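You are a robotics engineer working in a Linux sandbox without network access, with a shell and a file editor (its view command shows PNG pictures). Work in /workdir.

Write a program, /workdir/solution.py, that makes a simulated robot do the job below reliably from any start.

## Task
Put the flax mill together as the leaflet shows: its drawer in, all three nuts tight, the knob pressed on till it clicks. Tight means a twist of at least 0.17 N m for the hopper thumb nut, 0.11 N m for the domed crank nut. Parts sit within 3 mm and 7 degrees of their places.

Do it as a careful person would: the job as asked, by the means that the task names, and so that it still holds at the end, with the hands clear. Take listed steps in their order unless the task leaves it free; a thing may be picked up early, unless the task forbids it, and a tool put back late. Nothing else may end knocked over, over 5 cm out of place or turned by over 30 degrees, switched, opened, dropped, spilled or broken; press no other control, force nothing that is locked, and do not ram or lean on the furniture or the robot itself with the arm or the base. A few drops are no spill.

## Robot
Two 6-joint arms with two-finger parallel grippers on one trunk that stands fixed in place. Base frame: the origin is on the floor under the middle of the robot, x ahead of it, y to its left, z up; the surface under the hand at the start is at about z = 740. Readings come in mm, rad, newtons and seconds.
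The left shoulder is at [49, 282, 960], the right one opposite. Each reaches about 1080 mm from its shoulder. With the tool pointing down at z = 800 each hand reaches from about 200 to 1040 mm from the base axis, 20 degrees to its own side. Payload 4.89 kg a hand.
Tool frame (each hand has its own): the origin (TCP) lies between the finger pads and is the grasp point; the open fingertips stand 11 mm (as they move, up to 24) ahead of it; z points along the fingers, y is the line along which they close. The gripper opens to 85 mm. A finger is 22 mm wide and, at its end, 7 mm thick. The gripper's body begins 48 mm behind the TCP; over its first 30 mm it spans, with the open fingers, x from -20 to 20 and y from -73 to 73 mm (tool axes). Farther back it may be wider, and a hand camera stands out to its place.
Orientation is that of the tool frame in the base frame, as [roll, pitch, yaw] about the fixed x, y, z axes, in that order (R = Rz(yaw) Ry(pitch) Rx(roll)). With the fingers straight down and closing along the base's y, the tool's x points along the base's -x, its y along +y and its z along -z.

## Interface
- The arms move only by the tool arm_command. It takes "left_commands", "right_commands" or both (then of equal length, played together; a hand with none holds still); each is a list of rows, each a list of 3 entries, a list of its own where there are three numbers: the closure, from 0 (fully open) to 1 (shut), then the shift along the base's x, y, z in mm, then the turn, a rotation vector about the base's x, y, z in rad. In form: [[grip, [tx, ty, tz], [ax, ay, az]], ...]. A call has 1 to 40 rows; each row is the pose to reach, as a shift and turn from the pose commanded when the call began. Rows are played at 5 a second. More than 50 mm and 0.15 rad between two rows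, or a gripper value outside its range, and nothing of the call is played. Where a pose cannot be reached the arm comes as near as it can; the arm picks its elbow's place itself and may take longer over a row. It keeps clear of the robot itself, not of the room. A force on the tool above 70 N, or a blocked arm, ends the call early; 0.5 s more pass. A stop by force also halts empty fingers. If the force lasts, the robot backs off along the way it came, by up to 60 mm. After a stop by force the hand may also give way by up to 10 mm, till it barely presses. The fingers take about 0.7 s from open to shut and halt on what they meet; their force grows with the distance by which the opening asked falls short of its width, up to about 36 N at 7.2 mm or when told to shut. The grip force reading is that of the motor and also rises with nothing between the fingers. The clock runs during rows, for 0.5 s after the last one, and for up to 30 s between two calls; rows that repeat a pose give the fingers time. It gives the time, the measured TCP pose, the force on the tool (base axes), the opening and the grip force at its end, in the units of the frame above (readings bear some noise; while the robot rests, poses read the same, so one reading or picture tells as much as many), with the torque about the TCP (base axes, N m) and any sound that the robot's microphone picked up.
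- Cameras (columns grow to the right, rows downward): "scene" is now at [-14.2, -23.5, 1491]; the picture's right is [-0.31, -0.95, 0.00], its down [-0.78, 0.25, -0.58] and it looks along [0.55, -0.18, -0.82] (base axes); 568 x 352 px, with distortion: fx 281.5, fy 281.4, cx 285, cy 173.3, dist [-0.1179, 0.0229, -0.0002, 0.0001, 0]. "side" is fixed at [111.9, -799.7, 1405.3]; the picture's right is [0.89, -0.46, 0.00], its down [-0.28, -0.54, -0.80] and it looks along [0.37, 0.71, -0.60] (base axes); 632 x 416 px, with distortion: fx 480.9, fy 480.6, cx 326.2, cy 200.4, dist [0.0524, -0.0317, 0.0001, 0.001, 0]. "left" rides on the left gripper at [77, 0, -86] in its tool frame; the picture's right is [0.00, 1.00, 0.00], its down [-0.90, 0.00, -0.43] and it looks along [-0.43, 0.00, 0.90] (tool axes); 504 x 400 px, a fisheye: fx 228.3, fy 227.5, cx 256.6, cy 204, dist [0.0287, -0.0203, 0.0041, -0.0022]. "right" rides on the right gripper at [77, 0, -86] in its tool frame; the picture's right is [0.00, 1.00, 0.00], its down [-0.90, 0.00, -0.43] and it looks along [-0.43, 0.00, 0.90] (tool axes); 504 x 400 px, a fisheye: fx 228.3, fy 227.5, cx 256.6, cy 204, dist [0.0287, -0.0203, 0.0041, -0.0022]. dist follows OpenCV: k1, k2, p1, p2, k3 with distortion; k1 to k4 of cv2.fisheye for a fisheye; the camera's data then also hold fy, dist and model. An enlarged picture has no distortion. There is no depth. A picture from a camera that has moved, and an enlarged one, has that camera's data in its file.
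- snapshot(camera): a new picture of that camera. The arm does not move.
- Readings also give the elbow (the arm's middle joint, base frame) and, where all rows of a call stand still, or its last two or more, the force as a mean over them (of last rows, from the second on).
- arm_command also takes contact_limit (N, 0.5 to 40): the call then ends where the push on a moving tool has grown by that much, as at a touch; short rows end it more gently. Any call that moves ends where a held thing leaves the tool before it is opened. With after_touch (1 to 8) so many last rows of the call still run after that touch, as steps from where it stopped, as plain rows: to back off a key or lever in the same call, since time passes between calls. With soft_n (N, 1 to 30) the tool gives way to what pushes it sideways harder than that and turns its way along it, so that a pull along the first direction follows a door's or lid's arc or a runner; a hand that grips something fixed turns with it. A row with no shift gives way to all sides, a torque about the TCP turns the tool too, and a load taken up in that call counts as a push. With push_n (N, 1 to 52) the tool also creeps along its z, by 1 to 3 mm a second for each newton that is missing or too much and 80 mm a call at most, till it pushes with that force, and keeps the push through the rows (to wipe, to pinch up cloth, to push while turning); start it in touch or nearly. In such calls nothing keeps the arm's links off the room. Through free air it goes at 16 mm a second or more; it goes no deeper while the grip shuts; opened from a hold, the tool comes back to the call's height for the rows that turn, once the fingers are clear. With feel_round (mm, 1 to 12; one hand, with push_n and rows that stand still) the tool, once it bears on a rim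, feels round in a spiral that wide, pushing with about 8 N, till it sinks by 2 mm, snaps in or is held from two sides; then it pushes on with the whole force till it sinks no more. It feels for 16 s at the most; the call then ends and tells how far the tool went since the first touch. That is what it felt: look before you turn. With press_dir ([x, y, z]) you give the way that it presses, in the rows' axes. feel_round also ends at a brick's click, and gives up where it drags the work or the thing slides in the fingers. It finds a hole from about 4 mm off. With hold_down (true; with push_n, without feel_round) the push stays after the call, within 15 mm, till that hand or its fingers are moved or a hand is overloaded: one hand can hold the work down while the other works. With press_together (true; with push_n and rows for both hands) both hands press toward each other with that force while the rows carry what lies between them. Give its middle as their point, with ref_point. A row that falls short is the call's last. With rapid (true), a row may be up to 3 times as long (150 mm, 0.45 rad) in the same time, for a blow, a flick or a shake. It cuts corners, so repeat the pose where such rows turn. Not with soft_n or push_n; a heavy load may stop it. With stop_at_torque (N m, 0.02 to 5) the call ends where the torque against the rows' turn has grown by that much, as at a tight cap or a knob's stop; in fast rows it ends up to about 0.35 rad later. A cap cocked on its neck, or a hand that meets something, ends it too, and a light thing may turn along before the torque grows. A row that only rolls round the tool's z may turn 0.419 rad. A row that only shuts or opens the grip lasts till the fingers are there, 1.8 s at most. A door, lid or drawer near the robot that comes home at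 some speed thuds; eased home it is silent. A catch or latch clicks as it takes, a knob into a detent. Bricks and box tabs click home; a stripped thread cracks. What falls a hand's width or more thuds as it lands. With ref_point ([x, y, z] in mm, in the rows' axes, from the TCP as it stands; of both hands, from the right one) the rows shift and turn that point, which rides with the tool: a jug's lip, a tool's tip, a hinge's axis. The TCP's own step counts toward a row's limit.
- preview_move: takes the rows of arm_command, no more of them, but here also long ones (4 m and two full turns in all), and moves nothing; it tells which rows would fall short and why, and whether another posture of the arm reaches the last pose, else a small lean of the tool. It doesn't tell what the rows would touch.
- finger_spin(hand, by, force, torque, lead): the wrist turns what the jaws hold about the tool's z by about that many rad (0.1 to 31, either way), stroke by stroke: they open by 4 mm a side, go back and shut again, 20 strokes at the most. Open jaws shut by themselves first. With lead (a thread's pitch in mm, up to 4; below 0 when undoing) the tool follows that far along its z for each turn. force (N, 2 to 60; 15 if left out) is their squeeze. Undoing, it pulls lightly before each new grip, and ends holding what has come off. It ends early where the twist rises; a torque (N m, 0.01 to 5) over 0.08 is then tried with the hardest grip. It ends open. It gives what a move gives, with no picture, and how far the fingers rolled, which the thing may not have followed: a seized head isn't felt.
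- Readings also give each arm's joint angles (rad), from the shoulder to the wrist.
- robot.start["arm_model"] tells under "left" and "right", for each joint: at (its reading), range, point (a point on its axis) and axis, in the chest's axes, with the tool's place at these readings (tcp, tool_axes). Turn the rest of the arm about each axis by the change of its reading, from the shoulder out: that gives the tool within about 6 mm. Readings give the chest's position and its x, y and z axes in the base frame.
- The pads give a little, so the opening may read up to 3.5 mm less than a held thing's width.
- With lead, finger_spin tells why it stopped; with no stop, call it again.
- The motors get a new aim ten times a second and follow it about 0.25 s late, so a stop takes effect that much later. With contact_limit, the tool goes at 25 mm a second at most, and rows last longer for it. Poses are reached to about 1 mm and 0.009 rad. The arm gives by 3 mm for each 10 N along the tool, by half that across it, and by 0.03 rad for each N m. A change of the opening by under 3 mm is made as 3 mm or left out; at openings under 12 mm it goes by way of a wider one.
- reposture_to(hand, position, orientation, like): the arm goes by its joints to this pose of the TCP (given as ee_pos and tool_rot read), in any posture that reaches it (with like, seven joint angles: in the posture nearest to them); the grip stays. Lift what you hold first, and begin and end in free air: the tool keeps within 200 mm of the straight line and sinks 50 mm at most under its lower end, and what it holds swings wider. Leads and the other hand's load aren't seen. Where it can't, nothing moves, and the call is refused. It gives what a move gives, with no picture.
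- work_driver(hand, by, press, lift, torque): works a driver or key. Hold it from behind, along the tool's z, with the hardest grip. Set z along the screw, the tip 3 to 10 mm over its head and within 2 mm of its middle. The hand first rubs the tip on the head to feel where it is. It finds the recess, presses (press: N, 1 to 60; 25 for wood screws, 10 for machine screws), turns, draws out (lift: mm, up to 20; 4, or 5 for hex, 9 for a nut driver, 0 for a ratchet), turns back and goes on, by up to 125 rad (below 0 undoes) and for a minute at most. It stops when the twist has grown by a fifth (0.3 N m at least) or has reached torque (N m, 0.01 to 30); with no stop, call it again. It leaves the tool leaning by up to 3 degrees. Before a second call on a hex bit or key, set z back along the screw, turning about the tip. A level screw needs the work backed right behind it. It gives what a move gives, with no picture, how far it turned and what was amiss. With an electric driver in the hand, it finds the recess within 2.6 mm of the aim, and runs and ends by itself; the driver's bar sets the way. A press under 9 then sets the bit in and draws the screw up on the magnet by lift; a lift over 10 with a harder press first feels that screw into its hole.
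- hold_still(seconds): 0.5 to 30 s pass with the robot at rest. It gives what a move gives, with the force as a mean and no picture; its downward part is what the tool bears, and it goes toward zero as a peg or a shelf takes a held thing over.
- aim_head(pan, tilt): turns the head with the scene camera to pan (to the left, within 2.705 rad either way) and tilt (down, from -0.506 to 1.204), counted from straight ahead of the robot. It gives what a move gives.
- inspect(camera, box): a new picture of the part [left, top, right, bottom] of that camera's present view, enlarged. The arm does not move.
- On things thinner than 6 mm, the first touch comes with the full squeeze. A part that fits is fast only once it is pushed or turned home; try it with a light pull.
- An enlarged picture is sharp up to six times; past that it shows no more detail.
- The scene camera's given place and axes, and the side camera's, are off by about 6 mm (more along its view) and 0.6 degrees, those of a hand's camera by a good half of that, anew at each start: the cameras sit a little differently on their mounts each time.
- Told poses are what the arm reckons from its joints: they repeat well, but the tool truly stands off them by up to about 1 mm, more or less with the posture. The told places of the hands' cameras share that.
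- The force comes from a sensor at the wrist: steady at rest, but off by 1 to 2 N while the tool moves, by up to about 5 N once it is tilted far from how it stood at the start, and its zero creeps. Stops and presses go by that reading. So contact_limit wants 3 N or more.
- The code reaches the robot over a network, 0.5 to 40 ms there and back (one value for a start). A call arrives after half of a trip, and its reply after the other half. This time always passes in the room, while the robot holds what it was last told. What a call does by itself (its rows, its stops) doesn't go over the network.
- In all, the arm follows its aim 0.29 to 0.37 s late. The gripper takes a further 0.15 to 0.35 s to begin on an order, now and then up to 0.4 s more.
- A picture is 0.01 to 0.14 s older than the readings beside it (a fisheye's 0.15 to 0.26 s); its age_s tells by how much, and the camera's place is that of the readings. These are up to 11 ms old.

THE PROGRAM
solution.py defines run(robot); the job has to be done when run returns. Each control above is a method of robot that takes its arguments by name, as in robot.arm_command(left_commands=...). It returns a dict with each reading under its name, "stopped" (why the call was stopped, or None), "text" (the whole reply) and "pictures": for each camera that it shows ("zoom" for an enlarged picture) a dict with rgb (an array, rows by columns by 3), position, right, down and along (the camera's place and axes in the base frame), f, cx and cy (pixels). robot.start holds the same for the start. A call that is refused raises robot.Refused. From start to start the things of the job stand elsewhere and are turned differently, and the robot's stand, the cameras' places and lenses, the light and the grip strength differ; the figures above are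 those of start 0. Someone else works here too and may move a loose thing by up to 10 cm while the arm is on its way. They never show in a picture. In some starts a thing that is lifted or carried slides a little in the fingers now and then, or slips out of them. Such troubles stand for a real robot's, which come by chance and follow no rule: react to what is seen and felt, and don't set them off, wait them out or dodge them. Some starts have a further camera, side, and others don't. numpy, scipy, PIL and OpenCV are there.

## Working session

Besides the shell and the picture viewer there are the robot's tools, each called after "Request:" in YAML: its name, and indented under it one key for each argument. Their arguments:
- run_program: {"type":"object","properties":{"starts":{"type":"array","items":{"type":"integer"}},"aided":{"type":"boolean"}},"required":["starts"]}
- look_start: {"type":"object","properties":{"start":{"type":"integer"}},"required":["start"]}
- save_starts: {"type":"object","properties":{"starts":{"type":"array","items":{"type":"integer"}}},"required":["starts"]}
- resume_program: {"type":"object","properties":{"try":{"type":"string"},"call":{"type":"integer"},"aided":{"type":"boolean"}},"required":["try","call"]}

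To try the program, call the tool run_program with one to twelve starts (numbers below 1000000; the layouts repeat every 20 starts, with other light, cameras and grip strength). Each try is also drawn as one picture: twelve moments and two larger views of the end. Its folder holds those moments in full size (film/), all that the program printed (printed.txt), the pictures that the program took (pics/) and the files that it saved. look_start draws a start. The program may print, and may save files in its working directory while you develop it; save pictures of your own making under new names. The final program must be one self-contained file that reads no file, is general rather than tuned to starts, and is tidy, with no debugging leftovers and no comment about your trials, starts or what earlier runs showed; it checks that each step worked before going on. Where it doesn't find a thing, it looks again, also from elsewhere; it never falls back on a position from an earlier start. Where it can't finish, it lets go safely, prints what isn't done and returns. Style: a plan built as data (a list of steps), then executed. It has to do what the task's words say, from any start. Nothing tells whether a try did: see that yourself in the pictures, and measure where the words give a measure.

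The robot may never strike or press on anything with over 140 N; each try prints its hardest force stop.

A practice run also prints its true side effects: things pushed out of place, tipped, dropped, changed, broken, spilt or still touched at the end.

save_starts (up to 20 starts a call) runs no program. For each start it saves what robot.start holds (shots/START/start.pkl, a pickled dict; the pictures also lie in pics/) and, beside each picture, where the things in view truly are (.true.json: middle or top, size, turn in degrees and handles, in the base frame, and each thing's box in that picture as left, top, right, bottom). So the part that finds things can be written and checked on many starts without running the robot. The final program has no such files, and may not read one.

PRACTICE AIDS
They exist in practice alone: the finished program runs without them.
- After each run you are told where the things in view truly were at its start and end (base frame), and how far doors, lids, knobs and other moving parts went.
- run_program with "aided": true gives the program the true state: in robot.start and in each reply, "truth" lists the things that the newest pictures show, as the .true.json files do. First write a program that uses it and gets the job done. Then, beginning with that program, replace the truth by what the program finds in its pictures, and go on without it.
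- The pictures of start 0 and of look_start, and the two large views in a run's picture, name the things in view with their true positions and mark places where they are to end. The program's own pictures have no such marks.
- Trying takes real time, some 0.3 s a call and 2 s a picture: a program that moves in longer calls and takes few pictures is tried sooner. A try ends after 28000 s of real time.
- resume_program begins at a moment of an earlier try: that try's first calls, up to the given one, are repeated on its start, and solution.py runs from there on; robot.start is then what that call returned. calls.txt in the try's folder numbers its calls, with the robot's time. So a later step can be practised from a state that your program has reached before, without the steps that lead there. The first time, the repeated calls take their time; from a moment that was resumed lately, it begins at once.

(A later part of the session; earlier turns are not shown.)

```bash
cd /workdir && ls && wc -l src/*.py && cat dev/build.py && ls dev
```

```text
dev
pics
runs
shots
solution.py
src
src_v10_df5f
src_v4
src_v5
src_v6_before
src_v7_before
src_v8_before
src_v8a
src_v9a
src_v9b
src_v9c_before
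start0
tools_show.py
   243 src/a_geometry.py
   246 src/b_parts.py
   310 src/c_vision.py
   200 src/d_hand.py
   549 src/e_bench.py
   625 src/f_job.py
  2173 total
"""build.py [final] [stop=K] [resume=RUN:K]"""
import sys,glob,pickle,zlib,base64
src=''.join(open(f).read() for f in sorted(glob.glob('/workdir/src/[a-z]_*.py')))
opt=dict(a.split('=') if '=' in a else (a,1) for a in sys.argv[1:])
if 'final' not in opt:
    tail=open('/workdir/dev/tail.py').read()
    if 'stop' in opt: tail=tail.replace('STOP_AFTER = None','STOP_AFTER = '+opt['stop'])
    if 'resume' in opt:
        run,k=opt['resume'].split(':')
        d=pickle.loads(zlib.decompress(open(f'/workdir/runs/{run}/rec.pkl','rb').read()))
        s=dict(d['states'][int(k)],start=d['start'])
        tail=tail.replace('RESUME = None','RESUME = %r'%base64.b64encode(zlib.compress(pickle.dumps(s))).decode())
        print('resume',run,'call',s['call'])
    if 'extra' in opt: tail+=open('/workdir/dev/'+opt['extra']).read()
    src+=tail
compile(src,'solution.py','exec')
open('/workdir/solution.py','w').write(src)
b1.pkl
b1.py
b2.py
base.py
build.py
build_mock.py
cam3R.pkl
cases.pkl
e.py
e1.py
e10.py
e11.py
e12.py
e13.py
e14.py
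e15.py
e2.py
e3.py
e4.py
e5.py
e6.py
e7.py
e8.py
e81.py
e82.py
e83.py
e84.py
e9.py
ed.py
ed1.py
ed2.py
ed3.py
ed4.py
ed5.py
ed6.py
ed7.py
ed8.py
ed9.py
ex.py
fin.py
g1.py
g10.py
g11.py
g12.py
g2.py
g3.py
g4.py
g5.py
g6.py
g7.py
g8.out
g8.pkl
g8.py
g8_old.pkl
g9.py
h1.py
h2.py
hull.py
k1.py
k2.py
l1.py
l2.py
l3.py
layouts.py
lg.py
m1.py
m2.py
m3.py
m4.py
m5.py
m6.pkl
m6.py
m7.py
m8.pkl
m8.py
m9.py
m_1032.png
m_lay.png
md.py
meas.py
mem.py
mk.py
mock.py
mock_run.py
mont.py
off.py
om1.py
p1.py
p2.py
p3.py
p4.py
pm.py
prog.py
r1.py
rec.py
s1.py
s2.py
s3.py
s4.py
s5.py
s6.py
s7.py
shapes.py
sheet.py
sl.py
solution_final_1d75.py
solution_final_33a7.py
solution_final_df5f.py
stands.pkl
sum.py
t1.py
t2.py
t3.py
t4.py
t5.py
tail.py
v1.py
v2.py
v3.py
v4.py
v5.py
x_drop.py
x_fast.py
x_full.py
x_hold.py
x_lev.py
x_mill.py
x_prev.py
x_pull.py
x_show.py
zones.txt
```

```bash
cd /workdir && cat src/e_bench.py
```

```text
# ---------------------------------------------------------------- finding, fetching and carrying

FOUND, SEEN = 0.2, 0.25
FINE = (0.8, 0.5, 0.4, 0.3)
STEEPEST = 0.9  # how far a hand may lean to turn a fallen part over


def opening_for(width):
    return max(width + 14, 26)


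def is_off_table(tool, width, margin):
    tips, wrist = (lowest([body]) - TABLE for body in gripper(tool, width))
    return tips > margin and wrist > 6


def upward(shape, hold):
    """What of a held part is to point up next: its z, or its -y if it is not round and is held along its z."""
    return np.array([0, -1, 0] if abs(hold[1, 2]) > 0.9 and shape.period == 2 * pi else [0, 0, 1])


def resting(shape, hold, width):
    """The tool pose that has a held shape on or just over the table at the origin, as upright as the hand can."""
    x, y, z = hold[:3, :3] @ upward(shape, hold)
    for pitch in np.linspace(np.clip(np.arctan2(x, -z), -STEEPEST, STEEPEST) * (abs(y) < 0.9), 0, 14):
        tool = DOWN @ turn(y=pitch)
        tool = shift(*-apply(tool @ hold, shape.middle)[:2], TABLE - lowest([(shape, tool @ hold)])) @ tool
        if is_off_table(tool, width, -5):
            break
    return shift(z=max(0, TABLE + 1 - lowest(gripper(tool, width)))) @ tool


def pinches(thing):
    """The ways to close the fingers on a thing as it lies: merit, tool pose and the width there."""
    pitches = STEEPEST * np.r_[0, np.outer([0.3, 0.55, 0.72, 0.87, 1], [1, -1]).ravel()]
    for point, width, lines in PINCHES[thing.kind]:
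        lines = lines @ thing.frame[:3, :3].T
        level = lines[abs(lines[:, 2]) < min(abs(lines[:, 2]).min() + 0.1, 0.7)]
        for (x, y, z), pitch, depth, aside in product(level, pitches, (6, 3, 0.5), (0, -4, 4, -7, 7)):
            tool = pose(apply(thing.frame, point), np.arctan2(-x, y)) @ turn(x=np.arcsin(z)) @ DOWN @ turn(y=pitch)
            tool = tool @ shift(aside, 0, depth - fingertip(width))
            if is_off_table(tool, width, 1.2):
                hold = inv(tool) @ thing.frame
                rest = resting(thing.shape, hold, width)
                left = rest @ hold
                askew = tilt_of(left) + np.arccos(np.clip(left[2, :3] @ upward(thing.shape, hold), -1, 1))
                drop = lowest([(thing.shape, left)]) - TABLE
                leaning = tilt_of(tool @ DOWN) ** 2 + tilt_of(rest @ DOWN) ** 2
                yield 0.1 * depth - 2 / depth - 0.15 * abs(aside) - 0.25 * drop - 2 * leaning - 7 * askew, tool, width


class Bench:
    """The two hands and what is known of the things on the table."""

    TILES = [(u, v, u + 140, v + 140) for u in (126, 246) for v in (0, 120)]
    INNER, OUTER = [(520, 240), (660, 150)], [(720, 430), (420, 430)]

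    def __init__(self, robot):
        self.hands = [Hand(robot, 'left'), Hand(robot, 'right')]
        self.things = {kind: Thing(kind) for kind in SHAPES}
        self.things['second thumb nut'] = Thing('thumb nut')
        self.leaflet, self.body = self.things['leaflet'], self.things['body']
        self.body.fitted = True
        self.survey, self.missed, self.refusal = None, [], robot.Refused

    def bodies(self, *but):
        """The (shape, pose) pairs of the things that stand in a known place."""
        but = [*but, *(hand.load for hand in self.hands)]
        return [(t.shape, t.frame) for t in self.things.values() if t.frame is not None and t not in but]

    def obstacles(self, *but):
        """What a hand that comes straight down has to stay out of: the bodies, and the room under the crank."""
        crank = self.things['crank']
        under = [(UNDER_CRANK, pose(crank.frame[:3, 3], yaw_of(crank.frame)))] if crank.fitted else []
        return self.bodies(*but) + under

    def leaflet_bodies(self):
        return self.bodies(*self.loose(), *self.fitted())

    def loose(self):
        held = [hand.load for hand in self.hands]
        return [t for t in self.things.values() if not t.fitted and t is not self.leaflet and t not in held]

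    def fitted(self):
        return [t for t in self.things.values() if t.fitted]

    def mill(self):
        """The shape of the body with all that is on it so far, in the body's frame."""
        fitted = self.fitted()
        if len(fitted) == 1:
            return self.body.shape
        return joined([(t.shape, inv(self.body.frame) @ t.frame) for t in fitted])

    def mill_is_at(self, frame):
        change = frame @ inv(self.body.frame)
        for thing in self.fitted():
            thing.frame = change @ thing.frame

    def other(self, hand):
        return self.hands[hand is self.hands[0]]

    def hand_for(self, *places):
        return min(self.hands, key=lambda hand: max(hand.strain(p) for p in places))

    def taker(self, thing, *places):
        """The hand that is to handle a thing at some places."""
        return self.hand_for(*places)

    # ---- moving

    def over_loose(self):
        """A height that clears the loose parts wherever they are."""
        return TABLE + 18 + max([25] + [t.shape.high[2] for t in self.loose()])

    def over_all(self):
        return max([self.over_loose()] + [t.top + 15 for t in self.fitted() if t.frame is not None])

    def above(self, hand, tool):
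        return hand.lifted(tool, self.over_all())

    def route(self, hand, goal):
        """The corners of a way up, across and down to a goal. A load stays low while the way is free."""
        def across(start, end, height):
            ends = hand.lifted(start, height), hand.lifted(end, height)
            lack = max(0, height - min(lowest(hand.bodies(tool)) for tool in hand.way(*ends)))
            return [shift(z=lack) @ tool for tool in (ends[0], *hand.way(*ends))]

        def is_free(tool, obstacles, margin):
            return clearance(hand.bodies(tool), obstacles, margin) >= margin

        corners = [hand.aim]
        if hand.load:
            way = across(hand.aim, shift(z=TABLE - goal[2, 3]) @ goal, self.over_loose())
            free = list(takewhile(lambda tool: is_free(tool, self.bodies(*self.loose()), 25), way))
            corners += free[:1] + free[-1:]
        if apart(corners[-1], goal) > 1 or norm(rotation_between(corners[-1], goal)) > 0.02:
            for extra in range(0, 241, 30):
                way = [shift(z=extra) @ tool for tool in across(corners[-1], goal, self.over_all())]
                if all(is_free(tool, self.leaflet_bodies(), 10) for tool in way[1:-1]):
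                    break
            corners += [way[0], way[-1]]
        return [b for a, b in zip(corners, corners[1:]) if min(norm(b - a), norm(b - goal)) > 0.5] + [goal]

    def travel(self, hand, goal, opening=None, rest=2):
        hand.move(*self.route(hand, goal), opening=opening, rest=rest)

    def upright_over(self, hand, tool):
        """The pose high over a tool pose's wrist in which the fingers point straight down."""
        return self.cleared(hand, self.above(hand, pose([*wrist_point(tool)[:2], tool[2, 3]], yaw_of(tool)) @ DOWN))

    def come_up(self, hand):
        self.travel(hand, self.upright_over(hand, hand.aim), rest=0)

    def first_reached(self, hand, options):
        """The first of a few options, each led by a tool pose, that the arm can get to and away from, or None."""
        for option in islice(options, 12):
            way_out = [shift(z=55) @ tool for tool in (self.above(hand, option[0]), self.upright_over(hand, option[0]))]
            if hand.reaches(*self.route(hand, option[0]), *way_out):
                return option
        return None

    def park(self, hand):
        place = pose([400, 500 * hand.sign, TABLE + 350]) @ DOWN
        if apart(hand.tool, place) > 20:
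            self.travel(hand, place, rest=0)

    def use(self, hand):
        self.park(self.other(hand))
        return hand

    # ---- surveying

    def overlook(self, stations):
        """Views of the table by each hand from each station, the right hand's being mirrored."""
        views = []
        for x, y in stations:
            for hand in sorted(self.hands, key=lambda hand: hand.sign * hand.tool[1, 3]):
                station = pose([x, y * hand.sign, TABLE + 450]) @ DOWN
                lifted = self.workable(hand, shift(z=(station - hand.aim)[2, 3] * 0.6) @ hand.aim)
                hand.move(lifted, station, opening=85, rest=2)
            views += [hand.pictures(self.TILES) for hand in self.hands]
        for view in views:
            chart = Chart(view, view.eye[:2] - [120, 220], view.eye[:2] + [220, 220], TABLE, 4)
            view.camera.cast = view.camera.cast + np.median(chart.hues[chart.known], 0)
        return views

    def find_mill(self, views):
        self.survey = Survey(views)
        score, frame = match(views, self.leaflet.shape, shift(700, 0, TABLE), 250, 0.45, finest=2.5)
        self.leaflet.frame = frame if score > 0.15 else None
        taken = self.leaflet_bodies()
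        if self.body.frame is None:
            spots = self.survey.spots(self.body.shape, taken, 2)
            score, frame = best_of([self.survey.test(self.body, spot, taken) for spot in spots])
            self.body.frame = frame if score > FOUND else None
        else:
            score, frame = match(views, self.mill(), self.body.frame, 12, 0.1, taken=taken, finest=1.0)
            if score < SEEN:
                score, frame = match(views, self.mill(), self.body.frame, 120, 1.5, taken=taken, finest=1.0)
            if score > FOUND:
                self.mill_is_at(frame)
        return score > FOUND

    def credit(self, thing, score, frame):
        """A score, lessened for each time that a close look missed the thing in that place."""
        place = apply(frame, thing.shape.middle)
        return score * 0.6 ** sum(kind == thing.kind and norm(place - p) < 20 for kind, p in self.missed)

    def find_among(self, things, spots):
        """Shares some spots on the table out among things."""
        tried, places = [], []
        for spot in spots:
            found = [self.survey.test(thing, spot, self.bodies()) for thing in things]
            place = np.mean([apply(frame, thing.shape.middle) for thing, (_, frame) in zip(things, found)], 0)
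            if len(things) == 1 or all(norm(place - other) > 15 for other in places):
                tried.append(found)
                places.append(place)
        merits = np.array([[self.credit(thing, *pair) for thing, pair in zip(things, found)] for found in tried])
        for j, k in zip(*linear_sum_assignment(merits.reshape(len(tried), len(things)), maximize=True)):
            things[k].frame = tried[j][k][1] if tried[j][k][0] > FOUND else None

    def find_parts(self):
        """Finds the loose parts that are not where they were known to be, the large ones first."""
        for thing in self.loose():
            if thing.frame is not None:
                views, others = self.survey.nearest(thing.middle), self.bodies(thing)
                if match(views, thing.shape, thing.frame, 4, 0.05, others)[0] < SEEN:
                    thing.frame = None
        missing = [t for t in self.loose() if t.frame is None]
        for thing in missing:
            if thing.kind not in BRASS:
                most = 2 if thing.shape.radius > 40 else 12
                self.find_among([thing], self.survey.spots(thing.shape, self.bodies(), most))
        brass = [t for t in missing if t.kind in BRASS]
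        if brass:
            self.find_among(brass, self.survey.spots(SHAPES['bush'], self.bodies(), 2 * len(brass) + 1))
        return [t for t in missing if t.frame is None]

    def find_on_mill(self, thing):
        """Looks for a lost part on the mill's ledges, in poses that rest on the mill without cutting into it."""
        def sunk(frame, depth):
            return mill.contains(apply(back @ shift(z=-depth) @ frame, thing.shape.points)).mean()

        mill, back, found = self.mill(), inv(self.body.frame), []
        for floor in LEDGES:
            spots = self.survey.spots(thing.shape, self.bodies(*self.fitted()), None, floor)
            spots = [spot for spot in spots if mill.gap(apply(back, [[*spot[:2], floor]]), 8) < 4]
            for spot in spots[:2 if thing.shape.radius > 40 else 8]:
                frame = self.survey.test(thing, spot, (), floor)[1]
                if sunk(frame, -1.5) < 0.08 and sunk(frame, 3) > 0:
                    score = scan(self.survey.nearest(spot), thing.shape, [frame], 0, 0.8, self.bodies())[0]
                    found.append((self.credit(thing, score, frame), frame))
        score, frame = best_of(found)
        thing.frame = frame if score > FOUND else None

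    def look_round(self, views):
        """Finds where everything is; what is missing it seeks from further out, any way up, and on the mill."""
        def missing(views):
            return self.find_parts() if self.find_mill(views) else [self.body]

        lost = missing(views)
        for thing in lost:
            thing.fallen = not thing.fitted
        if lost:
            for thing in missing(views[:2 * len(self.INNER)] + self.overlook(self.OUTER)):
                if not thing.fitted:
                    self.find_on_mill(thing)

    def miss(self, thing, what=None):
        """The trouble with a thing that is not as it was thought to be; a loose one has to be found anew."""
        if not thing.fitted:
            self.missed.append((thing.kind, thing.middle))
            thing.lose()
        return Trouble(what or f'the {thing.kind} is not where it was')

    def set_up_camera(self, hand):
        """Calibrates a hand's camera on the body; gives how much like the slot each long side looks."""
        self.use(hand)
        frame, views = self.body.frame, []
        sides = [frame @ pose([0, 0, 135], yaw) @ shift(-60) @ DOWN for yaw in (-pi / 2, pi / 2)]
        sides = [s if hand.can_turn_to(s) else turn_about(s, -0.3 * np.sign(hand.wrist(s))) for s in sides]
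        sides.sort(key=lambda tool: abs(hand.wrist(tool)))
        high = [pose(frame[:3, 3] + [20, y * hand.sign, 330]) @ DOWN for y in (110, -70)]
        for tool in high + sides:
            self.travel(hand, self.cleared(hand, tool), opening=85)
            views.append(hand.look(apply(frame, [0, 0, 70]), 115))
        frame = calibrate(views, self.body.shape, frame)
        if min(scan([view], self.body.shape, [frame], 0, 0.7)[0] for view in views) < 0.3:
            hand.camera.mount = np.eye(4)
            raise Trouble('the body does not look the same from all sides')
        self.body.frame = frame
        return np.array([match(views[2:], SLOT, frame @ turn(z=yaw), 0.5, 0, [(self.body.shape, frame)], finest=0.7)[0]
                         for yaw in (0, pi)])

    def workable(self, hand, tool):
        """A pose drawn toward the middle of the table till the arm can stand there."""
        while not hand.covers(wrist_point(tool)):
            tool = shift(*10 * unit([600, 0] - tool[:2, 3])) @ tool
        return tool

    def cleared(self, hand, tool):
        """A workable pose, raised till the hand is well clear of everything."""
        tool = self.workable(hand, tool)
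        while clearance(hand.bodies(tool) + gripper(tool, 85), self.bodies()) < 10:
            tool = self.workable(hand, shift(z=15) @ tool)
        return tool

    # ---- looking closely

    def vantage(self, hand, thing, eyes=()):
        """A pose with a good view of a thing, from another side than the eyes had."""
        def merit(tool):
            ray = (tool @ LENS)[:3, 3] - thing.middle
            seen = visible(apply(thing.frame, thing.shape.points[::7]), thing.middle + ray, self.bodies(thing))
            news = sum(min(norm(unit(ray) - unit(eye - thing.middle)), 0.6) for eye in eyes)
            return 10 * seen.mean() + 8 * news - norm(ray) / 50 - 0.3 * abs(hand.wrist(tool) - hand.wrist(hand.tool))

        tools = [self.workable(hand, pose(thing.middle, k * pi / 6) @ DOWN) for k in range(12)]
        tools = [self.cleared(hand, hand.lifted(t, self.over_loose() + 25)) for t in tools if hand.can_turn_to(t)]
        ahead = [t for t in tools if apply(inv(t), thing.middle)[0] > -40] or tools
        return max(ahead, key=merit)

    def examine(self, thing):
        """Looks at a loose thing from two sides, to tell just where and which way up it lies."""
        hand = self.use(min(self.hands, key=lambda hand: norm(thing.middle[:2] - hand.base)))
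        size, others, views, found = norm(thing.shape.high - thing.shape.low) / 2, self.bodies(thing), [], []
        on_table = thing.floor == TABLE
        reach, taken = 16 * on_table + 0.6 * size * thing.fallen, others * on_table
        for _ in range(2):
            self.travel(hand, self.vantage(hand, thing, [view.eye for view in views]), 85)
            views.append(hand.look(thing.middle, size + reach))
        step = max(0.3, size / 50)
        for (shape, laid), yaw in product(thing.postures, (0, pi)):
            frame = pose([*thing.middle[:2], thing.floor], yaw) @ shift(*-shape.middle[:2])
            frame = match(views, shape, frame, reach, pi / 2, others, taken)[1]
            level = refine(views, shape, frame, (2, 2, 0, 0, 0, 0.1 * bool(shape.period)), FINE, others) @ laid
            leaning = refine(views, thing.shape, level, (3, 3, 3, 0.3, 0.3, 0.1), (3, 3, 2, 2, 1.5, 1) + FINE, others,
                             shift(*apply(level, thing.shape.middle)))
            for frame, weight in ((level, 1), (leaning, 0.75)):
                scores = [scan([view], thing.shape, [frame], 0, step, others, taken)[0] for view in views]
                as_thought = 1 + 0.15 * frame[:2, 2] @ thing.frame[:2, 2]
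                found.append((weight * as_thought * np.sqrt(np.prod(scores)), frame))
        score, frame = best_of(found)
        if score < FOUND:
            raise self.miss(thing)
        thing.frame = frame
        thing.fallen = not (thing.upright and on_table)

    def sight(self, hand, thing, reach):
        """Measures where an upright thing stands, and makes sure that it is what it was taken for."""
        shape, others = thing.shape, self.bodies(thing)
        view = hand.look(thing.middle, max(shape.radius, shape.high[2] * 0.35) + reach + 4)
        swing = pi if shape.radius < 40 and reach > 5 else max(0.02 * reach, 6 / shape.radius * (shape.radius < 40))
        score, frame = match([view], shape, thing.frame, reach, swing, others)
        if thing.kind in BRASS and reach > 5:
            def merit(other):
                fit = match([view], other.shape, frame, 5, 0, others)[0]
                return fit * len(view.edges(other.shape, frame, others)[0]) ** 0.12

            truly = max([thing] + [t for t in self.loose() if t.kind in BRASS and t.kind != thing.kind], key=merit)
            if truly is not thing and match([view], truly.shape, frame, 5, 0, others)[0] > SEEN:
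                thing.frame, truly.frame = truly.frame, frame
                thing.fallen, truly.fallen = truly.fallen, False
                return False
        if score < SEEN:
            raise self.miss(thing)
        if thing.kind == 'ring':
            angles = np.arange(0, pi, 0.05) if reach > 5 else [yaw_of(thing.frame) - yaw_of(frame)]
            turns = [turn_about(frame, angle) for angle in angles]
            frame = scan([view], Shape(*RING_LUGS), turns, 0, 0.3, [*others, (Shape(*RING_WALL), frame)])[1]
        thing.frame = refine([view], shape, frame, (2, 2, 0, 0, 0, 0.1 * bool(shape.period)), FINE, others)
        return True

    def sight_mill(self, hand):
        """Measures where the mill stands; gives the view."""
        mill, frame = self.mill(), self.body.frame
        others = self.bodies(*self.fitted())
        view = hand.look(apply(frame, [0, 0, 0.4 * mill.high[2] + 50]), 95)
        score, frame = best_of([match([view], mill, frame, reach, reach / 160, others, finest=0.6) for reach in (1, 8)])
        if score < FOUND:
            raise Trouble('the mill is not where it was')
        self.mill_is_at(refine([view], mill, frame, (2, 2, 0, 0, 0, 0.03), (1.2, 0.8, 0.6), others))
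        return view

    def look_at_load(self, hand):
        shape = hand.load.shape
        return hand.look(hand.load.middle, max(shape.radius, shape.high[2] * 0.4) + 12, with_load=False)

    def note_hold(self, hand, view, frame):
        hand.load.frame, hand.hold, hand.pictured = frame, inv(hand.tool) @ frame, inv(view.frame) @ frame

    def sight_load(self, hand):
        """Measures how the load sits in the fingers now; it may have slid or swung between the pads."""
        shape, view = hand.load.shape, self.look_at_load(hand)
        before, step = view.frame @ hand.pictured, max(0.3, shape.radius / 120)
        pads = hand.tool @ shift(z=fingertip(hand.opening) - 5)
        frame = refine([view], shape, before, (0.3, 0.4, 0.3, 0.002, 0.01, 0.003), FINE, pivot=pads)
        score = scan([view], shape, [frame], 0, step)[0]
        if score < 0.8 * hand.pictured_score:
            slides = [pads @ shift(z=z) @ turn(y=a) @ inv(pads) @ before
                      for z in range(-2, 13) for a in np.arange(-0.5, 0.51, 0.0625)]
            slid = scan([view], shape, slides, max(1.2, shape.radius / 8), 2 * step)[1]
            slid = refine([view], shape, slid, (1, 0.7, 2, 0.002, 0.1, 0.01), (1.5, 1) + FINE, pivot=pads)
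            slid_score = scan([view], shape, [slid], 0, step)[0]
            if slid_score > 1.25 * score:
                frame, score = slid, slid_score
        if score > 0.5 * hand.pictured_score:
            self.note_hold(hand, view, frame)
        if score <= 0.5 * hand.pictured_score or tilt_of(DOWN @ hand.hold) > 0.25:
            raise Trouble(f'the {hand.load.kind} sits askew in the fingers')

    # ---- taking and leaving

    def grasp_for(self, hand, thing, merit=lambda hold: 0):
        """The tool pose and the opening with which an upright thing is best taken from above, or None.

        Merit rates the thing's pose in the tool frame for what is to be done with it."""
        grip, others = GRIPS[thing.kind], self.bodies(thing)
        points, options = apply(thing.frame, thing.shape.points[::7]), []
        for tool in grip.tools():
            hold, tool = inv(tool), thing.frame @ tool
            if hand.can_work_at(tool):
                for opening in (opening_for(grip.width), grip.width + 8)[thing is self.body:]:
                    gap = clearance(hand.limbs(tool, opening), self.obstacles(thing), 8)
                    if gap > 5:
                        break
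                if gap > 1.5:
                    in_view = visible(points, (tool @ LENS)[:3, 3], others).mean()
                    effort = abs(hand.wrist(tool) - hand.wrist(hand.tool)) + abs(hand.wrist(tool))
                    options.append((gap + 0.3 * opening + 8 * in_view - 0.5 * effort + merit(hold), tool, opening))
        options.sort(key=lambda option: -option[0])
        return self.first_reached(hand, (option[1:] for option in options if np.isfinite(option[0])))

    def pick(self, hand, thing, merit):
        """Takes an upright thing from above, after two looks; tells whether it could be taken so."""
        for reach in (16, 5):
            grasp = self.grasp_for(hand, thing, merit)
            if not grasp:
                self.move_aside(thing)
                return False
            tool, opening = grasp
            hover = shift(z=thing.top + 8 - tool[2, 3] + fingertip(opening)) @ tool
            far = self.cleared(hand, self.above(hand, hover) @ shift(-20))
            self.travel(hand, far if reach > 5 else hover, opening)
            if not self.sight(hand, thing, reach):
                return False
        if not thing.shape.period:
            thing.frame = pose(thing.frame[:3, 3], yaw_of(hand.tool))
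        grip = GRIPS[thing.kind]
        self.grab(hand, thing, min((thing.frame @ t for t in grip.tools()), key=lambda t: norm((t - tool)[:3, :3])))
        shape, view, others = thing.shape, self.look_at_load(hand), self.bodies()
        frame = match([view], shape, thing.frame, 3, 0.3 if shape.radius < 20 else 0.04, others)[1]
        frame = refine([view], shape, frame, (2, 2, 0, 0, 0, 0.05 * bool(shape.period)), FINE, others)
        self.note_hold(hand, view, frame)
        hand.pictured_score = scan([view], shape, [frame], 0, max(0.3, shape.radius / 120), others)[0]
        return True

    def grab(self, hand, thing, tool, width=None, slack=3.5):
        """Comes straight down to a tool pose and shuts the fingers on a thing.

        They shut fully only once they feel it: their tips advance as they close, and would strike the table."""
        width = width or GRIPS[thing.kind].width
        over = shift(z=max(0, hand.aim[2, 3] - tool[2, 3] - 4)) @ tool
        if hand.move(over, tool, contact_limit=5, rest=4) and hand.tool[2, 3] > tool[2, 3] + 2.5:
            raise self.miss(thing, f'the fingers met something on the way down to the {thing.kind}')
        hand.tare = hand.force
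        hand.open(width - 8)
        if not -slack < hand.opening - width < slack:
            hand.open(opening_for(max(width, hand.opening)))
            raise self.miss(thing, f'the fingers did not close on the {thing.kind}')
        hand.open(0)
        hand.load, hand.load_width, hand.hold = thing, hand.opening, inv(hand.tool) @ thing.frame

    def release(self, hand, spare=10):
        hand.open(max(hand.opening + spare, 20))

    def keep_clear(self):
        """The (shape, pose) pairs of the room that loose things must stay out of."""
        return []

    def move_aside(self, thing):
        """Takes a thing however it can be had, and puts it down in the open, as upright as can be.

        A fallen thing that turns out to stand upright on the table is left where it is."""
        was_fallen = thing.fallen
        self.examine(thing)
        if was_fallen and not thing.fallen:
            return
        ways = sorted(pinches(thing), key=lambda way: -round(way[0], 2))
        hands = sorted(self.hands, key=lambda hand: norm(thing.middle[:2] - hand.base))
        for margin, hand in product((5, 1.5), hands):
            roomy = ((tool, width) for merit, tool, width in ways if (margin < 5 or merit > ways[0][0] - 4)
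                     and hand.can_work_at(tool) and self.has_room(hand, thing, tool, width, margin))
            way = self.first_reached(self.use(hand), roomy)
            if way:
                tool, width = way
                hand.open(opening_for(width))
                self.travel(hand, shift(z=thing.top + 30 - tool[2, 3]) @ tool)
                self.grab(hand, thing, tool, width, 5)
                return self.put_down(hand)
        raise self.miss(thing, f'there is no room for the fingers at the {thing.kind}')

    def has_room(self, hand, thing, tool, width, margin):
        """Whether fingers can come down round a thing, and close on it at nothing but the width meant."""
        shape = TRAY if thing.kind == 'drawer' and thing.upright else thing.shape
        return all(clearance(gripper(tool, w), [(shape, thing.frame)], 1) > 0.5
                   and clearance(hand.limbs(tool, w), self.obstacles(thing), margin) >= margin
                   for w in (opening_for(width), width + 3))

    def free_spots(self, hand):
        """Tool poses that have the load on the bare table where it can be had again, the nearest first."""
        def awkwardness(tool):
            again = tool @ hand.hold @ GRIPS[thing.kind].tools()[0] if upright and thing.shape.period else tool
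            return abs(abs(hand.wrist(again)) - pi / 2) + 0.2 * abs(hand.wrist(tool) - hand.wrist(hand.tool))

        def is_free(tool):
            return (hand.can_work_at(tool) and clearance(hand.carrying(tool), obstacles) > 10
                    and clearance(hand.limbs(tool, hand.opening + 14), self.obstacles()) > 10)

        thing, rest = hand.load, resting(hand.load.shape, hand.hold, hand.opening)
        upright = tilt_of(rest @ hand.hold) < 0.1
        wide = thing.shape.radius + (25 if upright else 50)
        halos = [(wide, flare) for flare in ([0] if upright else [1.3, 0.6, 0])]
        places = np.array([(x, y, TABLE) for x in range(280, 760, 20) for y in range(-500, 501, 20)], float)
        places = places[np.argsort(norm(places[:, :2] - thing.middle[:2], axis=1))]
        obstacles, goals = self.obstacles() + self.keep_clear(), thing.goals or [self.body.middle]
        for spare, (r, flare) in [*product((150, 25), halos), (25, (wide / 2.5, 0))]:
            corners = (r, 0), (r, 40), (max(r, 55), 41), (max(r, 70), 140)
            halo = Shape(Lathe('', [(radius + flare * z, z) for radius, z in corners]))
            for place in places[self.survey.from_edge(places) > r + 30]:
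                taker = self.taker(thing, place, *goals)
                handy = all(h.covers(place, spare=spare) for h in (hand, taker)) and taker.covers(place, *thing.goals)
                if handy and clearance([(halo, shift(*place))], obstacles, 3) > 2:
                    tools = sorted((pose([*place[:2], 0], k * pi / 4) @ rest for k in range(8)), key=awkwardness)
                    yield from islice(filter(is_free, tools), 3)

    def put_down(self, hand):
        spot = self.first_reached(hand, zip(self.free_spots(hand)))
        if not spot:
            raise Trouble(f'there is no room to put the {hand.load.kind} down')
        tool = spot[0]
        self.travel(hand, shift(z=16) @ tool, rest=0)
        hand.move(shift(z=-10) @ tool, contact_limit=4)
        thing = hand.load
        self.release(hand, 14)
        thing.settle()
        self.come_up(hand)
```

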